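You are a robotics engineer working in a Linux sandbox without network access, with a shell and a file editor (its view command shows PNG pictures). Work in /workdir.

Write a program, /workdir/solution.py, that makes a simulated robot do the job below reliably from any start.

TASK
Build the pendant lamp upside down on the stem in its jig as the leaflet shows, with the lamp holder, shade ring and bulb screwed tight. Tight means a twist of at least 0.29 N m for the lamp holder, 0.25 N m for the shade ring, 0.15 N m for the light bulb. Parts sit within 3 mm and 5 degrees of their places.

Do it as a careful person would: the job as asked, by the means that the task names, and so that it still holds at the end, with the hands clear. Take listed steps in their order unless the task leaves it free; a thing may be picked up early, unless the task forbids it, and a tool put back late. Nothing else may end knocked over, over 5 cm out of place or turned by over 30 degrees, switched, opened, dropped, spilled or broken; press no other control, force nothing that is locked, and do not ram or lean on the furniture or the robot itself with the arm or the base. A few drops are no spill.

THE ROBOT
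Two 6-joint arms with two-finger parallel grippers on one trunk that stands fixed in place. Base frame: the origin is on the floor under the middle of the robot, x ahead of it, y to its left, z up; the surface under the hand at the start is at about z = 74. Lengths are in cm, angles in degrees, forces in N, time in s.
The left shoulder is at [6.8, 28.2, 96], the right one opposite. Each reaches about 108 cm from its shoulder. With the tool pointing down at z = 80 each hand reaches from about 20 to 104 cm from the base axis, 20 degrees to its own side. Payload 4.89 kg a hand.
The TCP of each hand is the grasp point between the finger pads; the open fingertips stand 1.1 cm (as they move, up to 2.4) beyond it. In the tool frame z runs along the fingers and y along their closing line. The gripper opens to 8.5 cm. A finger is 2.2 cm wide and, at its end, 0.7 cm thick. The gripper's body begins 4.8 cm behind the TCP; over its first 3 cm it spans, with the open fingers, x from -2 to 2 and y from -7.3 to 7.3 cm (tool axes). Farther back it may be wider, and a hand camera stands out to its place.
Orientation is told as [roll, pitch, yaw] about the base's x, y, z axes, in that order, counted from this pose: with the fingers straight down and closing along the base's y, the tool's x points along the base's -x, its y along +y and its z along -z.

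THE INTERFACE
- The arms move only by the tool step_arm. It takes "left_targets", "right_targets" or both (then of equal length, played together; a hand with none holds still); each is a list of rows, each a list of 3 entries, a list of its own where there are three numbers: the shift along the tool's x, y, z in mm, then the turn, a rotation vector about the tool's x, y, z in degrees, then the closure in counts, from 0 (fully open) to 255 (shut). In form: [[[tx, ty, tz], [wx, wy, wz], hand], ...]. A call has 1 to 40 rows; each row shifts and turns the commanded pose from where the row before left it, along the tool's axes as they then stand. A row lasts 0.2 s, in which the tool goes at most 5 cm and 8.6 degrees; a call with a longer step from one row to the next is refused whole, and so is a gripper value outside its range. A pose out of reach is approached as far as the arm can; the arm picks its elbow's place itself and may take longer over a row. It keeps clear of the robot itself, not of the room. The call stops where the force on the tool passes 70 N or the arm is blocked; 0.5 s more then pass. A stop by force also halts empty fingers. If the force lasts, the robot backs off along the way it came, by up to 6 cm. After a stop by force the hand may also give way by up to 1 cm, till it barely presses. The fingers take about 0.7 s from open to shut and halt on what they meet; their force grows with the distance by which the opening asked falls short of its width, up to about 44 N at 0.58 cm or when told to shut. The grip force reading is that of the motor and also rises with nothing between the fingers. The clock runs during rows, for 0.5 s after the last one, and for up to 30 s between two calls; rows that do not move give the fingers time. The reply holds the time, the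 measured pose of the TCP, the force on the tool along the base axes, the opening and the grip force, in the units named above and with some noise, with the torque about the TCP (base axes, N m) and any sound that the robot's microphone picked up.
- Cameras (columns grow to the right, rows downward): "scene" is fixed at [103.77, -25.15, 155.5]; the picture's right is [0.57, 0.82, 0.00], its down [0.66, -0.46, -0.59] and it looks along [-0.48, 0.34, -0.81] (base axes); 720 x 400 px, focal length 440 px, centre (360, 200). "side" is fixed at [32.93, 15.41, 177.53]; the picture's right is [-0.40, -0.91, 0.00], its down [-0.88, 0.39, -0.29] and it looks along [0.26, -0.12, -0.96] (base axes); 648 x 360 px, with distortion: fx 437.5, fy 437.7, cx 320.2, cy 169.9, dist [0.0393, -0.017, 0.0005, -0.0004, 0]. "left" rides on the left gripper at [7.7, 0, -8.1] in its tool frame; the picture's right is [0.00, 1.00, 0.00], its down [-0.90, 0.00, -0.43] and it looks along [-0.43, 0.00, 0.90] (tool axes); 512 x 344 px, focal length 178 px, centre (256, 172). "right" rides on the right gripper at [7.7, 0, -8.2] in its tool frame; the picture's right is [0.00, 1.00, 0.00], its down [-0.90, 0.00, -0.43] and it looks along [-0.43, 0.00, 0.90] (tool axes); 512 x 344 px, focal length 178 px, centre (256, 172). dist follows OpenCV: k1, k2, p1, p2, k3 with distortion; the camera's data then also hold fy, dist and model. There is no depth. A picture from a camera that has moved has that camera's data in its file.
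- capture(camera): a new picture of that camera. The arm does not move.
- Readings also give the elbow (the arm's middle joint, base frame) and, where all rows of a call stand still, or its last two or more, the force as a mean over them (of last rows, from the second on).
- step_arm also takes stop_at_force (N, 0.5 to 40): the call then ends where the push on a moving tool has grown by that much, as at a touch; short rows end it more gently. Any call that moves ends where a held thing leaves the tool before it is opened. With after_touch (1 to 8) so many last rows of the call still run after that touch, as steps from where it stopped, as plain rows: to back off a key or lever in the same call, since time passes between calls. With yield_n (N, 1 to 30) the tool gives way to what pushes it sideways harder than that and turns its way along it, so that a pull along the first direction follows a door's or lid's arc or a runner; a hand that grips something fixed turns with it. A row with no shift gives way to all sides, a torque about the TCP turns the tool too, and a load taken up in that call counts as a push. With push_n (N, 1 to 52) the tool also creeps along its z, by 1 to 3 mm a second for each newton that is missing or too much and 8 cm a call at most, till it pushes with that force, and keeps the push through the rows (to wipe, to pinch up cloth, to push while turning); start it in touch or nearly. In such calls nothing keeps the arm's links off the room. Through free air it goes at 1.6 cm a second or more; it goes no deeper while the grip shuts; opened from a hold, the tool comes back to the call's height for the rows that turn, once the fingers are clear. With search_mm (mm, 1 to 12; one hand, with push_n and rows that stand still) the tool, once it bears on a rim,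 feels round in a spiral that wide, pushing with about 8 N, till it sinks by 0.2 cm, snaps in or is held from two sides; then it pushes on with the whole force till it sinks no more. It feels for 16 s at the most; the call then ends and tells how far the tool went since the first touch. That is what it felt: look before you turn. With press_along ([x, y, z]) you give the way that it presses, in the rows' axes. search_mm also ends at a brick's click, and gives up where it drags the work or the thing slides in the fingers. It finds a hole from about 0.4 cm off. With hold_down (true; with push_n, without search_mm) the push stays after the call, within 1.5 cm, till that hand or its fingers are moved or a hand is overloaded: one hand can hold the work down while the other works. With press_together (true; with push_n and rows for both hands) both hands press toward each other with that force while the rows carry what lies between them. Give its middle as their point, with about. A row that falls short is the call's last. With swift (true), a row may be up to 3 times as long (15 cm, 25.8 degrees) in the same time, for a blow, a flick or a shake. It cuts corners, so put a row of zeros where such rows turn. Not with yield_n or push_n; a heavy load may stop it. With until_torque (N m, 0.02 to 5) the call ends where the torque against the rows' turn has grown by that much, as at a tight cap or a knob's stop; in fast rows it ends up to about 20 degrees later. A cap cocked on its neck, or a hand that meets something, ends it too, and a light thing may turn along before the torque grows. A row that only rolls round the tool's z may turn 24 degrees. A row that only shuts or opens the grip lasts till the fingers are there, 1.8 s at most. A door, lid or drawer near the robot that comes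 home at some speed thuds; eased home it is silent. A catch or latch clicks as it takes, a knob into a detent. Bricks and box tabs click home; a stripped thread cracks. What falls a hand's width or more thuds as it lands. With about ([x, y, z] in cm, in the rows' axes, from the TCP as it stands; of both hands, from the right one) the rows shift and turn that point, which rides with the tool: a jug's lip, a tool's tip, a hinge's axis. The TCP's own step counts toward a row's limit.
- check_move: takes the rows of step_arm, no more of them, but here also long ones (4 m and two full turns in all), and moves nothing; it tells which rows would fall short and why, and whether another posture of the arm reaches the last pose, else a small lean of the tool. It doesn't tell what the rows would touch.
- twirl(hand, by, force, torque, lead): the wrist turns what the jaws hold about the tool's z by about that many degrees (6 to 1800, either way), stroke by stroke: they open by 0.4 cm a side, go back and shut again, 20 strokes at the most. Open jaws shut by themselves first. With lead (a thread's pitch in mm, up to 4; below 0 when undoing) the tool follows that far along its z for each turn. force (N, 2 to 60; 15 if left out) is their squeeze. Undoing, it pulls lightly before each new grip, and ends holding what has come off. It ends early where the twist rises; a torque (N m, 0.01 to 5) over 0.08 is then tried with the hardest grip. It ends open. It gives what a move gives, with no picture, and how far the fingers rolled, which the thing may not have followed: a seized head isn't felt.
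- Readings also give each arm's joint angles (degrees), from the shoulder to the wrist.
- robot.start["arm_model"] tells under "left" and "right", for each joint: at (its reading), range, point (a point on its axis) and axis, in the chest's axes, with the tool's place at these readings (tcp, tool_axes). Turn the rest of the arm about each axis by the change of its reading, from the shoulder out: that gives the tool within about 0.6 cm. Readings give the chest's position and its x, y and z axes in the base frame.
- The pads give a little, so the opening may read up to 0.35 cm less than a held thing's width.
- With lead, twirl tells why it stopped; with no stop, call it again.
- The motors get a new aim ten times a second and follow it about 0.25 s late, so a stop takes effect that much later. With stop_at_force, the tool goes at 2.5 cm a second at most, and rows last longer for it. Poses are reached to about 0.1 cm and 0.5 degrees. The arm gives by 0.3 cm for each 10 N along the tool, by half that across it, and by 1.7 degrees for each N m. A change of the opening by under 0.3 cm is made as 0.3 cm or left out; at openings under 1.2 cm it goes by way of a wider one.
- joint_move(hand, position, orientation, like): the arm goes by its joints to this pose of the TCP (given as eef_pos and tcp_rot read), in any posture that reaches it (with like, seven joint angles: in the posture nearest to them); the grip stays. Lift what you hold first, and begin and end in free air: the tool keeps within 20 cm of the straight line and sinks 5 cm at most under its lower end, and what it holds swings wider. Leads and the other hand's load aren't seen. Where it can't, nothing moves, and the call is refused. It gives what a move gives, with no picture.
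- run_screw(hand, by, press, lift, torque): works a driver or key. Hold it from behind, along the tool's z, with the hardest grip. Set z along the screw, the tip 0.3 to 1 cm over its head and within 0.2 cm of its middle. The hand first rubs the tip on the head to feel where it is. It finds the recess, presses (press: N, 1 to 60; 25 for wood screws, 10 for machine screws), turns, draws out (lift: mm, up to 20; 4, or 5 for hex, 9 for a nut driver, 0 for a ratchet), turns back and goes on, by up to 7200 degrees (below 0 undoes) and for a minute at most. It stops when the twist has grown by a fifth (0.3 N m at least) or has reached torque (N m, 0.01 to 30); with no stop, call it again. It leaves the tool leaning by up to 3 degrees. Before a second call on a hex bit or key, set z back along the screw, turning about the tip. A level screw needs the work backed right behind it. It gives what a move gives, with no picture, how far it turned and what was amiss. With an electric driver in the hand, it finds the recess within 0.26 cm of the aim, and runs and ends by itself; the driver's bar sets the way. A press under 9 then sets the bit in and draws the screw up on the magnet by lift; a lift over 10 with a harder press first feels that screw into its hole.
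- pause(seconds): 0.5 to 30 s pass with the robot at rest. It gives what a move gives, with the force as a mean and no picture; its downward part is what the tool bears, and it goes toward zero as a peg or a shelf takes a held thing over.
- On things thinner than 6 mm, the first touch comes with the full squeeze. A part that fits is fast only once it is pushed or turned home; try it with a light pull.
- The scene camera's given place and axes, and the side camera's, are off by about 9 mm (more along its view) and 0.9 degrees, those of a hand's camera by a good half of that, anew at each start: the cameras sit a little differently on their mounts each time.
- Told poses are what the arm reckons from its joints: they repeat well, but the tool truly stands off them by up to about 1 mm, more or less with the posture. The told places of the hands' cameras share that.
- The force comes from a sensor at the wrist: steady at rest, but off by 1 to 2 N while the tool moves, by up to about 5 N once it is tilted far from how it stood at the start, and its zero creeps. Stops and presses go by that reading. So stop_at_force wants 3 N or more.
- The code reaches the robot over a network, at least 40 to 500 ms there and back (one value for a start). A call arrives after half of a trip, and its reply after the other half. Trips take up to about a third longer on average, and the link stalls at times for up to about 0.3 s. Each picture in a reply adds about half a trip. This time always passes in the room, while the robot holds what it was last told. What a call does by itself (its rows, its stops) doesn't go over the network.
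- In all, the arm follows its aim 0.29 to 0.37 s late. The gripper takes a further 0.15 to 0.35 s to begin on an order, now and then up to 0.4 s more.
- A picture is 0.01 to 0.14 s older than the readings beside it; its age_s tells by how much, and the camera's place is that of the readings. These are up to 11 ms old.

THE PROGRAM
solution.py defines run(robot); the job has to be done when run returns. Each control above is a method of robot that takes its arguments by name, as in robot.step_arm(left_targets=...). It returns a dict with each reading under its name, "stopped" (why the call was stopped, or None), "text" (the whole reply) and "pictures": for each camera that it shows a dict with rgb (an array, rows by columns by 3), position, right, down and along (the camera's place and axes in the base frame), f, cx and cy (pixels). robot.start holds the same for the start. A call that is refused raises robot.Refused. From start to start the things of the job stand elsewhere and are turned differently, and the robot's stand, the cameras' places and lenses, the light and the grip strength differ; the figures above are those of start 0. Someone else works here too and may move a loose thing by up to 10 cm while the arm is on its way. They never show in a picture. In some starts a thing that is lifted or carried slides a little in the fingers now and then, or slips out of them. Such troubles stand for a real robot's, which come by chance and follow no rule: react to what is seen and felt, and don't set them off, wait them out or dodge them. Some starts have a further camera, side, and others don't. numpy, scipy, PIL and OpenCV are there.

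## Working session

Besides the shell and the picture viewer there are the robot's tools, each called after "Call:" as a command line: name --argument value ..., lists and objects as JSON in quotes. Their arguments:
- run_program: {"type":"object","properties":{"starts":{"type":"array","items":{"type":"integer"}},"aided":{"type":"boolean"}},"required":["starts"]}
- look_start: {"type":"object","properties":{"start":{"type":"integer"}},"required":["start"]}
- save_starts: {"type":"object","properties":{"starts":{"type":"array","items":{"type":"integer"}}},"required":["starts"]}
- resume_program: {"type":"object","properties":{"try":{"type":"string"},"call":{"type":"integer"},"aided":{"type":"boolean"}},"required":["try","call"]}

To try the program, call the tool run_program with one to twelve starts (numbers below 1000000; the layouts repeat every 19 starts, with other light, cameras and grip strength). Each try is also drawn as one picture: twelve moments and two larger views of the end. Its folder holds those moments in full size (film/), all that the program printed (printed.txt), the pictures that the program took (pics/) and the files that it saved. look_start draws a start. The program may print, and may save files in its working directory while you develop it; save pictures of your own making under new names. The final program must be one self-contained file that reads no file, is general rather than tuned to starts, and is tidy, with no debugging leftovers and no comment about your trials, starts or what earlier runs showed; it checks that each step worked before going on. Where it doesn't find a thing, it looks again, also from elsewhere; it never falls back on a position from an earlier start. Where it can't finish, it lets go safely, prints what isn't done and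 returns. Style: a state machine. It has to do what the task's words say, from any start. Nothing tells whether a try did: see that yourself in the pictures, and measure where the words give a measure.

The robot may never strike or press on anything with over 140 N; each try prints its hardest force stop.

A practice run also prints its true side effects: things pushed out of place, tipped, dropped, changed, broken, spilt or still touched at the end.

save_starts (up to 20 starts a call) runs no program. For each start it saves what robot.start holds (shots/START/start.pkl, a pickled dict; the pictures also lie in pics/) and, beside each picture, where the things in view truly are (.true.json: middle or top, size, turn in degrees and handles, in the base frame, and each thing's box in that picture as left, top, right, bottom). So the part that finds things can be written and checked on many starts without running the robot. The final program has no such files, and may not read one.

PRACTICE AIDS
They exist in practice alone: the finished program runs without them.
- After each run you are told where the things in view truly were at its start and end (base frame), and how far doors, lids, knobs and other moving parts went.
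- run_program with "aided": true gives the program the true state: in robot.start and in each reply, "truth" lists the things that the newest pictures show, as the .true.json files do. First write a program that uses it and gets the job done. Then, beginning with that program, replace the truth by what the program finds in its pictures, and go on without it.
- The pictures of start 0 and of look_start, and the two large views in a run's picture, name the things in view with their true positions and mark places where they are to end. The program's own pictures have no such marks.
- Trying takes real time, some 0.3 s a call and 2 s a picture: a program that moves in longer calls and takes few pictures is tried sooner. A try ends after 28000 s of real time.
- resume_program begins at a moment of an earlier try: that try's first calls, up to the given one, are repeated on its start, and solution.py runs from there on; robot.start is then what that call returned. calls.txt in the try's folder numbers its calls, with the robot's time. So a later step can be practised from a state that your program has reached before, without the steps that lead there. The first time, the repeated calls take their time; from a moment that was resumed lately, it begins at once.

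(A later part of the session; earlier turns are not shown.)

```bash
cd /workdir; cat src/e_plan.py src/f_job.py; cat dev/debug.py
```

```text
# ------------------------------------------------------------------ planning

@dataclass
class Grasp:
    tool: Pose
    width: float
    cost: float
    play: float = 0.0

    @property
    def opening(self):
        return self.width + self.play

    def backed(self, distance):
        return self.tool.shifted(-distance * self.tool.axis)


def upright(body):
    return angle(body.pose.axis, Z) < 35


def grasps_from_above(body):
    """Grasps of a standing part: by its outside, or the shade by its wall."""
    width, height = GRIPS[body.shape]
    lean = turn(turn_vector(swing(Z, body.pose.axis)) * (angle(body.pose.axis, Z) > 4))
    for yaw in range(-MAX_YAW, MAX_YAW + 1, 10):
        tips = [Pose(Z * height, attitude(yaw))]
        if body.shape is SHADE:
            tips = [Pose(Z * height + SHADE_WALL * out, attitude(yaw, np.cross(Z, out) * SHADE_WALL_LEAN))
                    for out in (heading(yaw + 90), heading(yaw - 90))]
        for tip in tips:
            yield Grasp(Pose(body.pose.p, lean) @ tip @ Pose(-fingertip(width) * Z), width, abs(yaw) / 100)


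def grasps_of_lying_bulb(body, slant):
    """Grasps across the globe, from above or slanting toward the cap with the camera on top."""
    width, height = GRIPS[BULB]
    cap = unit(-body.pose.axis * [1, 1, 0])
    bearing = math.degrees(math.atan2(cap[1], cap[0]))
    for yaw in ((bearing + way + 180) % 360 - 180 for way in ((180,) if slant else (0, 180))):
        if abs(yaw) <= MAX_YAW + 5:
            tip = Pose(body.pose(GLOBE_Z * Z), attitude(yaw, np.cross(cap, Z) * slant))
            yield Grasp(tip @ Pose((GLOBE_Z - height - fingertip(width)) * Z), width, abs(yaw) / 100)


def spins(pose, load, about):
    """The tool poses that bring the load to the pose, turned any way about the vertical through a point."""
    tools = (pose.turned(turn(Z * spin), about) @ load.pose.inverse() for spin in range(0, 360, 10))
    return [tool for tool in tools if abs(yaw_and_lean(tool.R)[0]) <= MAX_YAW]


class Bench:
    """What is known of the table and of what stands on it."""

    def __init__(self):
        self.table = 74.0
        self.jig = self.stand = None
        self.fixtures, self.loose, self.built = [], [], []

    def others(self, *skipped):
        return [body for body in self.fixtures + self.loose + self.built if body not in skipped]

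    def room(self, points, bodies):
        """How near the points come to the bodies or to the leaflet, which leans back behind the parts."""
        back = max([self.jig.middle[0] + 15] + [body.skin[:, 0].max() + 1 for body in self.loose])
        leaflet = (back - points[:, 0]) * 0.8 + (points[:, 2] - self.table) * 0.6
        return min([leaflet.min()] + [body.distance(points).min() for body in bodies])

    def hand_room(self, tool, opening, bodies, lifts=(0,), way=Z):
        """The least room round the hand on a straight way out from a pose."""
        points = tool(gripper(round(opening, 1)).skin)
        if points[:, 2].min() < self.table - 0.1:
            return -1.0
        return min(self.room(points + lift * way, bodies) for lift in lifts)

    def route(self, hand, goal, bodies):
        """Waypoints to the goal: up, across and down, as low as keeps the hand and its load clear."""
        points = gripper(round(hand.gap, 1)).skin
        if hand.load:
            points = np.r_[points, hand.load.skin]
        start = hand.aim
        floor = min(start.p[2], goal.p[2])
        lifts = [(a, b) for a in range(0, 31, 2) for b in range(0, 31, 2)
                 if a == 0 or b == 0 or abs(start.p[2] + a - goal.p[2] - b) <= 1]
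        for a, b in sorted(lifts, key=sum):
            ends = start.shifted(a * Z), goal.shifted(b * Z)
            way = [ends[0]] + between(*ends, 1.5, 12)
            if all(self.room(q, bodies) > 1.5 and q[:, 2].min() > self.table + 1.5 for q in (pose(points) for pose in way)):
                return [*ends, goal]
        top = max(floor, self.table + 28)
        return [Pose((*pose.p[:2], max(pose.p[2], top)), pose.R) for pose in (start, goal)] + [goal]

    def ranked(self, grasps, bodies):
        """The grasps that leave the fingers room, the best first, each with the play to open by."""
        good = []
        for grasp in grasps:
            for play in (2.2, 1.4, 0.8):
                room = self.hand_room(grasp.tool, grasp.width + play, bodies, (0, 1.5, 4, 8), -grasp.tool.axis)
                shut = self.hand_room(grasp.tool, grasp.width, bodies)
                if room > 0 and shut > -0.1:
                    cost = grasp.cost + 4 * max(0, 1 - room) + 1.5 * (2.2 - play)
                    good.append(Grasp(grasp.tool, grasp.width, cost, play))
                if room > 1:
                    break
        return sorted(good, key=lambda grasp: grasp.cost)

    def free_spots(self, body, views):
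        """Bare places on the table for the body, away from the jig, the nearest first."""
        centre, radius = self.jig.pose.p, body.shape.reach + 2.5
        spots = grid(np.arange(-14, 11, 2.0), np.arange(-46, 47, 2.0), [0]) + centre
        disc = grid(*[np.linspace(-radius, radius, 15)] * 2, [0])
        disc = disc[norm(disc) <= radius]
        for spot in sorted(spots, key=lambda spot: norm(spot - body.middle)):
            patch = spot + disc
            if norm(spot - centre) < 17 + radius / 2 or self.room(patch + 0.5 * Z, self.others(body)) < 0.5:
                continue
            bare = np.max([sample(view.like['table'], view.pixels(patch[None]))[0] * view.shows(patch) for view in views], 0)
            if bare.mean() > 0.7:
                yield spot


# ------------------------------------------------------------- state machine

class State(Enum):
    CALIBRATE = auto()  # find the jig, and learn from it how the cameras sit on the hands
    SURVEY = auto()     # find the parts that are still to be built in
    CHOOSE = auto()     # decide which part goes where next
    PICK = auto()
    PUT_ASIDE = auto()  # lay the part on a bare spot of the table
    STAND = auto()      # set the bulb upright in its stand
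    MOUNT = auto()      # slip the part on to the lamp
    SCREW = auto()
    INSPECT = auto()
    RECOVER = auto()
    FINISH = auto()
    DONE = auto()


BULB_SLANT = 45
HOVER = 2.0
PATIENCE = 8


class Job:
    def __init__(self, robot):
        self.robot = robot
        self.hands = [Hand(robot, 'left'), Hand(robot, 'right')]
        self.bench = Bench()
        self.views = []         # the latest views of the whole table
        self.done = 0           # steps of the leaflet that are done
        self.troubles = 0       # in the present step
        self.hand = self.part = self.grasp = self.destination = None

    def run(self):
        state = State.CALIBRATE
        while state is not State.DONE:
            try:
                state = getattr(self, state.name.lower())()
            except (Trouble, self.robot.Refused) as trouble:
                print(f'{state.name.lower()}: {trouble}')
                self.troubles += 1
                if state is State.FINISH:
                    break
                state = State.RECOVER if self.troubles < PATIENCE else State.FINISH
        missing = [step.shape.name for step in STEPS[self.done:]]
        print('Not done: ' + ', '.join(missing) if missing else 'The lamp is built.')

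    @property
    def step(self):
        return STEPS[self.done]

    # ---- moving

    def travel(self, hand, goal, *skipped):
        """Takes a hand to the goal, once the other is out of the way."""
        for other in self.hands:
            if other is not hand:
                self.park(other)
        if self.bench.jig is None:
            hand.go(goal)
        else:
            hand.go(*self.bench.route(hand, goal, self.bench.others(*skipped)), pace=3 if hand.load else 4)

    def park(self, hand):
        home = Pose((52, 46 * hand.sign, self.bench.table + 34), attitude(0))
        if norm(hand.aim.p - home.p) > 1:
            hand.go(Pose((*hand.aim.p[:2], max(hand.aim.p[2], home.p[2] - 6)), hand.aim.R), home)

    def let_go(self, hand, distance=7.0):
        """Opens the fingers a little and draws them off the part."""
        part, hand.load = hand.held, None
        hand.grip(hand.gap + 1.2)
        hand.go(hand.aim.shifted(-distance * hand.aim.axis), pace=1.5)
        return part

    # ---- looking

    def overview(self, x=62, yaw=0):
        views = []
        for hand in sorted(self.hands, key=lambda hand: hand is not self.hand):
            for y in (36, 12) if hand.aim.p[1] * hand.sign > 24 else (12, 36):
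                self.travel(hand, Pose((x, y * hand.sign, self.bench.table + 34), attitude(yaw * hand.sign)))
                hand.grip(WIDE)
                views.append(hand.look())
        return views

    def find(self, views, shape, others):
        """A part of this shape, wherever the views show one."""
        attitudes = [turn(Z * a) @ BULB_LYING for a in range(0, 360, 24)] if shape is BULB else [np.eye(3)]
        body = search(views, shape, attitudes, others, self.bench.table, (0, 0.7) if shape is WASHER else (0,))
        return body and self.rested(views, body, others)

    def rested(self, views, body, others):
        """The body's place made surer, if it lies as it would on the bare table."""
        tilt = angle(body.pose.axis, Z)
        rest = angle(BULB_LYING[:, 2], Z) if body.shape is BULB else 0
        if abs(tilt - rest) > 6 or abs(body.skin[:, 2].min() - self.bench.table) > 0.35:
            return body
        R = turn(unit(np.cross(Z, body.pose.axis)) * (rest - tilt)) @ body.pose.R
        flat = settle(views, lay(body.shape, R, np.r_[body.middle[:2], self.bench.table]), others, FLAT)
        return flat if flat.match > body.match - 0.12 else body

    def refind(self, views, body):
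        """The body in close views, if it is still about where it was."""
        others = self.bench.others(body)
        across = np.arange(-1.2, 1.21, 0.2)
        found = settle(views, best_shift(views, body, others, grid(across, across, [0])), others)
        return self.rested(views, found, others) if found.match > FAIR_MATCH else None

    def weigh_up_load(self, hand):
        """Sees how the load sits in the fingers."""
        view, held = hand.look(), hand.held
        axes, pads = view.tool.R, view.tool(Z * (fingertip(hand.gap) - 0.5))
        across = np.arange(-1.0, 1.01, 0.2)
        shifts = grid(across, [0], across) @ axes.T
        guesses = [best_shift([view], Body(held.shape, held.pose.turned(turn(axes[:, 1] * a), pads)), self.bench.built, shifts)
                   for a in (0, -8, 8, -16, 16, -26, 26)]
        spread = (0.4, 0.3, 0.4, 4, 6, 3) if held.shape is SHADE else (0.4, 0.04, 0.4, 1, 6, 1)
        starts = [held, max(guesses, key=lambda body: body.match)]
        near, far = (settle([view], body, self.bench.built, spread, axes, pads) for body in starts)
        found = far if far.match > near.match + 0.05 else near
        if found.match < FAIR_MATCH:
            raise Trouble(f'the {held.shape.name} is not to be seen in the fingers')
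        hand.load = Body(held.shape, view.tool.inverse() @ found.pose)

    # ---- states

    def calibrate(self):
        self.views = self.overview()
        turns = [turn(Z * a) for a in (0, -12, 12)]
        jig = search(self.views[:1] + self.views[1:2], JIG, turns, [], self.bench.table, spread=(1, 1, 1, 0.1, 0.1, 5))
        if jig is None:
            raise Trouble('the jig is not to be seen')
        for hand in self.hands[::-1]:
            views = []
            for yaw, pitch, away in ((0, 0, 21), (-75, -22, 23), (-75, 12, 20), (0, 15, 21), (75, 12, 20), (75, -22, 23)):
                R = turn(Z * yaw) @ turn(Y * pitch) @ DOWN
                goal = Pose(jig.pose(2.5 * Z) - R @ MOUNT(away * Z), R)
                if not views:
                    self.travel(hand, goal.shifted(8 * Z))
                hand.go(goal)
                views.append(hand.look())

            def adjust(x, hand=hand):
                hand.mount = MOUNT @ Pose(x[4:7], turn(x[7:]))

            def place(x):
                return Pose(jig.pose.p + x[:3], turn(Z * x[3]) @ jig.pose.R)

            x, match = fit(views, JIG, place, (2, 2, 1, 5, 0.7, 0.7, 0.7, 1, 1, 1), [], (18, 12, 8, 5, 3, 2, 1.5, 1.5), adjust)
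            if match < 0.6:
                raise Trouble(f'the {hand.side} camera does not make out the jig')
            hand.jig = place(x)
        bench = self.bench
        bench.jig = Body(JIG, Pose(np.mean([hand.jig.p for hand in self.hands], 0), self.hands[0].jig.R))
        bench.fixtures, bench.table = [bench.jig], bench.jig.pose.p[2]
        self.find_parts(self.views)
        bench.stand = search(self.views, STAND, [bench.jig.pose.R], bench.others(), bench.table, spread=FLAT)
        bench.fixtures += [bench.stand] if bench.stand else []
        rails = search(self.views, RAILS, [bench.jig.pose.R], bench.others(), bench.table, spread=FLAT)
        bench.fixtures += [rails] if rails else []
        return State.CHOOSE

    def find_parts(self, views):
        bench = self.bench
        known, bench.loose = bench.loose, []
        for step in sorted(STEPS[self.done:], key=lambda step: (step.shape is BULB, -step.shape.reach)):
            body = None
            if step.shape is BULB and bench.stand:
                body = settle(views, Body(BULB, bench.stand.pose.shifted(BULB_IN_STAND * Z)), bench.others())
                body = body if body.match > FAIR_MATCH and upright(body) else None
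            body = body or self.find(views, step.shape, bench.others())
            bench.loose += [body] if body else []

    def survey(self):
        for x, yaw in ((62, 0), (52, -25), (70, 25)):
            self.views = self.overview(x, yaw)
            self.find_parts(self.views)
            if len(self.bench.loose) == len(STEPS) - self.done:
                break
        if not any(body.shape is self.step.shape for body in self.bench.loose):
            raise Trouble(f'the {self.step.shape.name} is not to be found')
        return State.CHOOSE

    def choose(self):
        if self.done == len(STEPS):
            return State.FINISH
        bench, shape = self.bench, self.step.shape
        if len(bench.loose) < len(STEPS) - self.done and not self.troubles:
            self.troubles += 1
            return State.SURVEY
        errands = []
        if shape in (SHADE, BULB):
            for bulb in (body for body in bench.loose if body.shape is BULB and not upright(body)):
                errands += [(bulb, State.STAND), (bulb, State.PUT_ASIDE)]
        if shape is SHADE:
            overhang = [Body(SHADE, bench.jig.pose.shifted(self.step.seat * Z))]
            errands += [(body, State.PUT_ASIDE) for body in bench.loose
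                        if body.shape in (WASHER, RING) and norm(body.middle - bench.jig.pose.p) < 20
                        and not any(g.cost < 3 for g in bench.ranked(grasps_from_above(body), bench.others(body) + overhang))]
        wanted = [body for body in bench.loose if body.shape is shape and upright(body)]
        errands += [(body, State.MOUNT) for body in sorted(wanted, key=lambda body: norm(body.middle - bench.jig.pose.p))]
        for self.part, self.destination in errands:
            for self.hand in sorted(self.hands, key=lambda hand: -hand.sign * self.part.middle[1]):
                self.grasp = self.plan_grasp()
                if self.grasp:
                    return State.PICK
        raise Trouble(f'there is no way to take hold of the {shape.name}')

    def plan_grasp(self, near=None):
        """The best grasp of the part that the hand can reach, and from which it reaches the destination."""
        bench, part = self.bench, self.part
        if upright(part):
            grasps = list(grasps_from_above(part))
        else:
            grasps = list(grasps_of_lying_bulb(part, BULB_SLANT if self.destination is State.STAND else 0))
        for grasp in grasps if near else []:
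            grasp.cost = norm(turn_vector(near.tool.R.T @ grasp.tool.R)) / 20
        end = {State.STAND: bench.stand, State.MOUNT: bench.jig}.get(self.destination, part)
        for grasp in bench.ranked(grasps, bench.others(part))[:6] if end else []:
            if self.hand.reaches(grasp.backed(9), grasp.tool, Pose(end.pose.p + 14 * Z, attitude(0))):
                return grasp
        return None

    def pick(self):
        hand, bench, views = self.hand, self.bench, []
        for distance in (9.0, 3.0):
            if views:
                hand.go(self.grasp.backed(distance), pace=2)
            else:
                self.travel(hand, self.grasp.backed(distance))
                hand.grip(max(self.grasp.opening, 7))
            views.append(hand.look())
            found = self.refind(views, self.part)
            if found is None:
                raise Trouble(f'the {self.part.shape.name} is no longer where it was')
            self.part.pose = found.pose
            self.grasp = self.plan_grasp(self.grasp)
            if self.grasp is None:
                raise Trouble(f'there is no room to take the {self.part.shape.name}')
            hand.grip(self.grasp.opening)
        part, grasp = self.part, self.grasp
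        hand.go(grasp.backed(2.0), pace=1)
        if hand.feel(grasp.tool, 6, 0.3) and norm(hand.measured.p - grasp.tool.p) > 0.3:
            raise Trouble(f'the fingers met something on the way to the {part.shape.name}')
        hand.grip(grasp.width - 0.4 if part.shape is BULB else 0)
        if abs(hand.gap - grasp.width) > 0.3:
            raise Trouble(f'the fingers did not close on the {part.shape.name}')
        pose = hand.measured.inverse() @ part.pose
        pinched = pose(GLOBE_Z * Z) if part.shape is BULB else pose(part.shape.middle)
        hand.load = Body(part.shape, pose if part.shape is SHADE else pose.shifted(-pinched[1] * Y))
        bench.loose.remove(part)
        hand.go(hand.aim.shifted(2.5 * Z), pace=0.8)
        self.weigh_up_load(hand)
        return self.destination

    def bring(self, pose, about, prefer):
        """Brings the load over its pose, upright as it will be there, and lines it up by sight.

        pose is taken turned about the vertical through about, the way that has the least prefer(tool).
        """
        hand, bench = self.hand, self.bench
        low, high = pose
        bodies, chosen = bench.others(), None
        for _ in range(4):
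            options = []
            for tool in spins(low, hand.load, about):
                room = bench.hand_room(tool, hand.gap + 1.2, bodies, (0, 1.5, 3, 6))
                cost = prefer(tool) if chosen is None else norm(turn_vector(chosen.R.T @ tool.R)) / 20
                options += [(cost + 4 * max(0, 1 - room), tool)] if room > -0.05 and cost < math.inf else []
            tools = (tool for _, tool in sorted(options, key=lambda option: option[0])[:8])
            tool = next((tool for tool in tools if hand.reaches(tool.shifted(high * Z), tool)), None)
            if tool is None:
                return None
            if chosen is None:
                self.travel(hand, tool.shifted(high * Z))
            else:
                hand.go(tool.shifted(high * Z), pace=1)
                if norm(tool.p - chosen.p) < 0.25 and norm(turn_vector(chosen.R.T @ tool.R)) < 3:
                    break
            chosen = tool
            self.weigh_up_load(hand)
        return tool

    def put_aside(self):
        hand, bench = self.hand, self.bench
        held = hand.held
        lying = held.shape is BULB
        rest = angle(BULB_LYING[:, 2], Z) if lying else 0
        R = turn(unit(np.cross(Z, held.pose.axis)) * (rest - angle(held.pose.axis, Z))) @ held.pose.R

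        def prefer(tool):
            if lying:
                bulb = Body(BULB, tool @ hand.load.pose)
                grasps = bench.ranked(grasps_of_lying_bulb(bulb, BULB_SLANT), bench.others())
                if not grasps or grasps[0].cost > 1.1 or norm(bulb.middle - bench.stand.middle) > 35:
                    return math.inf
            return norm(turn_vector(hand.aim.R.T @ tool.R)) / 100

        for spot in itertools.islice(bench.free_spots(held, self.views), 0, 400, 2):
            tool = self.bring((lay(held.shape, R, spot).pose, 2.5), spot, prefer)
            if tool:
                hand.feel(tool.shifted(-0.3 * Z), 3, 0.15)
                bench.loose.append(self.let_go(hand))
                return State.CHOOSE
        raise Trouble(f'there is no place to put the {held.shape.name} down')

    def stand(self):
        hand, bench = self.hand, self.bench
        held, hole = hand.held, bench.stand.pose.p
        pose = Pose(hole + BULB_IN_STAND * Z, swing(held.pose.axis, Z) @ held.pose.R)
        tool = self.bring((pose, STAND_HOLE_TOP + HOVER), hole, lambda tool: abs(yaw_and_lean(tool.R)[0]) / 100)
        if tool is None:
            raise Trouble('there is no room to set the bulb in its stand')
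        hand.feel(tool.shifted(-0.2 * Z), 4, 0.15)
        if hand.held.pose.p[2] > pose.p[2] + 0.3:
            hand.play([hand.aim] * 3, push_n=5, search_mm=4, press_along=(-hand.aim.R[2]).tolist())
        if hand.held.pose.p[2] > pose.p[2] + 0.3:
            raise Trouble('the bulb does not go into its stand')
        self.let_go(hand)
        bench.loose.append(Body(BULB, pose))
        return State.CHOOSE

    def height(self):
        """That of the held part's foot over the table."""
        return self.hand.held.pose.p[2] - self.hand.jig.p[2]

    def mount(self):
        hand, step = self.hand, self.step
        stem = hand.jig.p
        wish = MAX_YAW if step.torque else yaw_and_lean(hand.aim.R)[0]
        for _ in range(3):
            held = hand.held
            pose = Pose(stem + step.lands * Z, swing(held.pose.axis, Z) @ held.pose.R)
            tool = self.bring((pose, step.entry - step.lands + HOVER), stem,
                              lambda tool: abs(yaw_and_lean(tool.R)[0] - wish) / 100)
            if tool is None:
                raise Trouble(f'there is no room to put the {step.shape.name} on')
            hand.go(tool.shifted((step.entry - step.lands + 0.4) * Z), pace=0.8)
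            hand.feel(tool.shifted(-0.4 * Z), 4, 0.15)
            if self.height() > step.lands + 0.22:
                hand.play([hand.aim] * 3, push_n=5, search_mm=3, press_along=(-hand.aim.R[2]).tolist())
            if self.height() < step.lands + 0.22:
                break
            hand.go(hand.aim.shifted((step.entry + HOVER - self.height()) * Z), pace=0.8)
        else:
            raise Trouble(f'the {step.shape.name} does not go on')
        if step.torque:
            return State.SCREW
        self.let_go(hand, 9)
        return State.INSPECT

    def screw(self):
        hand, step = self.hand, self.step
        stem = hand.jig.p
        for _ in range(14):
            start = hand.aim
            room = yaw_and_lean(start.R)[0] + MAX_YAW
            poses = [start.turned(turn(-Z * a), stem) for a in np.arange(8, room + 1, 8)]
            if poses and hand.play(poses, push_n=4, until_torque=0.1, press_along=(-start.R[2]).tolist()):
                while yaw_and_lean(hand.aim.R)[0] > -MAX_YAW - 10:
                    hand.play([hand.aim.turned(turn(-Z * 3), stem)] * 2)
                    if hand.torque > step.torque - 0.05 and hand.twist() > step.torque - 0.02:
                        if self.height() > step.seat + 0.3:
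                            raise Trouble(f'the {step.shape.name} jams before it is down')
                        self.let_go(hand, 9)
                        return State.INSPECT
            held, squeeze = hand.held, hand.opening
            hand.load = None
            hand.grip(hand.gap + 1.0)
            width, height = GRIPS[step.shape]
            tool = Pose((*stem[:2], held.pose.p[2] + height + fingertip(width)), attitude(yaw_and_lean(hand.aim.R)[0]))
            hand.go(tool, pace=1)
            hand.play(between(tool, Pose(tool.p, attitude(MAX_YAW)), 1, 20))
            hand.grip(squeeze)
            hand.load = Body(step.shape, hand.measured.inverse() @ Pose((*stem[:2], held.pose.p[2])))
        raise Trouble(f'the {step.shape.name} does not get tight')

    def inspect(self):
        hand, bench, step = self.hand, self.bench, self.step
        seated = Body(step.shape, Pose(hand.jig.p + step.seat * Z))
        hand.grip(WIDE)
        found = settle([hand.look()], seated, bench.others())
        if found.match < 0.2 or norm(found.middle - seated.middle) > 0.5 or angle(found.pose.axis, Z) > 8:
            print('INSPECT DOUBT')
        print(f'The {step.shape.name} is in its place.')
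        bench.built.append(seated)
        self.done, self.troubles = self.done + 1, 0
        return State.CHOOSE

    def recover(self):
        for hand in self.hands:
            if hand.load and hand.gap > GRIPS[hand.load.shape][0] - 0.3:
                return State.FINISH
            hand.load = None
            hand.go(hand.aim.shifted(5 * Z))
        return State.SURVEY if self.bench.jig else State.CALIBRATE

    def finish(self):
        for hand in self.hands:
            self.park(hand)
        return State.DONE


def run(robot):
    Job(robot).run()


# ---- development logging (not part of the program)
import pickle as _pickle, traceback as _tb, time as _time, re as _re
np.set_printoptions(suppress=True, precision=2, linewidth=200)
_LOG = []; _ST = dict(n=0, t=0, truth=[], state='')
class _Robot:
    def __init__(s, r): s._r = r; s.start = r.start; s.Refused = r.Refused
    def __getattr__(s, k):
        f = getattr(s._r, k)
        def call(**kw):
            _ST['n'] += 1; r = f(**kw); _ST['t'] = r.get('time_s', _ST['t']); _ST['truth'] = r.get('truth', [])
            if k == 'check_move' and 'short' in r['text']: print('      check:', r['text'][:110])
            if k in ('step_arm', 'pause'):
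                h = next((a[:-8] for a in kw if a.endswith('_targets')), _ST.get('h', 'left')); _ST['h'] = h
                opt = {a: b for a, b in kw.items() if not a.endswith('_targets') and a != 'press_along'}
                extra = [l[:170] for l in r['text'].split('\n') if not l.startswith(('left_', 'right_', 'chest', 'time_s', 'left joints', 'right joints')) and 'as much as was asked' not in l and 'grew by the amount' not in l]
                print('   #%d %.0fs %s n%d %s %s %s F%s T%s g%.2f/%.0f %s %s' % (_ST['n'], _ST['t'], h[0], len(kw.get(h + '_targets', [])), opt or '', r[h + '_eef_pos'], r[h + '_tcp_rot'], r[h + '_ft_force'], r[h + '_ft_torque'], r[h + '_finger_gap'], r[h + '_finger_force'], 'STOP' if r['stopped'] else '', ' | '.join(extra)))
            return r
        return call
def _fmt(b): return 'None' if b is None else '%s mid %s axis %s tilt %.1f m%.2f' % (b.shape.name, b.middle, b.pose.axis, angle(b.pose.axis, Z), b.match)
def _true(b):
    key = b.shape.name.split()[-1]
    c = [t for t in _ST['truth'] if t['name'].split()[-1] == key]
    if not c: return ''
    t = min(c, key=lambda t: norm(np.array(t['centre']) - b.middle)); return ' ERR %s truetilt %s' % (b.middle - t['centre'], t['tilt'])
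def _wrap(cls, name, after):
    f = getattr(cls, name)
    def g(self, *a, **k):
        r = f(self, *a, **k); after(self, r, *a, **k); return r
    setattr(cls, name, g)
def _looked(hand, v):
    J = _ST['job']
    _LOG.append(dict(n=_ST['n'], state=_ST['state'], side=hand.side, rgb=v.rgb.astype(np.uint8), f=v.f, tool=(v.tool.p, v.tool.R), gap=hand.gap, mount=(hand.mount.p, hand.mount.R), truth=_ST['truth'], done=J.done,
                     load=hand.load and (hand.load.shape.name, hand.load.pose.p, hand.load.pose.R), table=J.bench.table, jig=hand.jig and (hand.jig.p, hand.jig.R),
                     bodies={k: [(b.shape.name, b.pose.p, b.pose.R) for b in getattr(J.bench, k)] for k in ('fixtures', 'loose', 'built')}))
    print('   LOOK %d' % (len(_LOG) - 1))
_wrap(Hand, 'look', _looked)
_settle = settle
def settle(views, body, *a, **k):
    r = _settle(views, body, *a, **k)
    if _ST['state'] not in ('calibrate', 'survey'): print('      settle%d' % len(views), _fmt(r), 'moved', r.middle - body.middle, _true(r))
    return r
_wrap(Job, 'weigh_up_load', lambda J, r, hand: print('   LOAD', hand.load.middle, hand.load.pose.axis, _true(hand.held)))
def _state(name):
    f = getattr(Job, name)
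    def g(J):
        _ST['state'] = name; _ST['job'] = J; t0 = _time.process_time()
        print('== %s (call %d, %.0fs, step %d)' % (name, _ST['n'], _ST['t'], J.done))
        r = f(J)
        if name in ('calibrate', 'survey'):
            for h in J.hands: print('   jig', h.side, h.jig.p, 'mount', MOUNT.local(h.mount.p))
            for b in J.bench.others(): print('   found', _fmt(b))
        if name == 'choose' and r is State.PICK: print('   errand', J.hand.side, _fmt(J.part), J.destination, 'yaw/lean', yaw_and_lean(J.grasp.tool.R), 'play', J.grasp.play, 'cost %.2f' % J.grasp.cost)
        print('   cpu %.1f' % (_time.process_time() - t0))
        return r
    setattr(Job, name, g)
for _s in State:
    if _s is not State.DONE: _state(_s.name.lower())
_run = run
def run(robot):
    try: _run(_Robot(robot))
    except Exception: print(_tb.format_exc())
    finally: _pickle.dump(_LOG, open('log.pkl', 'wb'))
```

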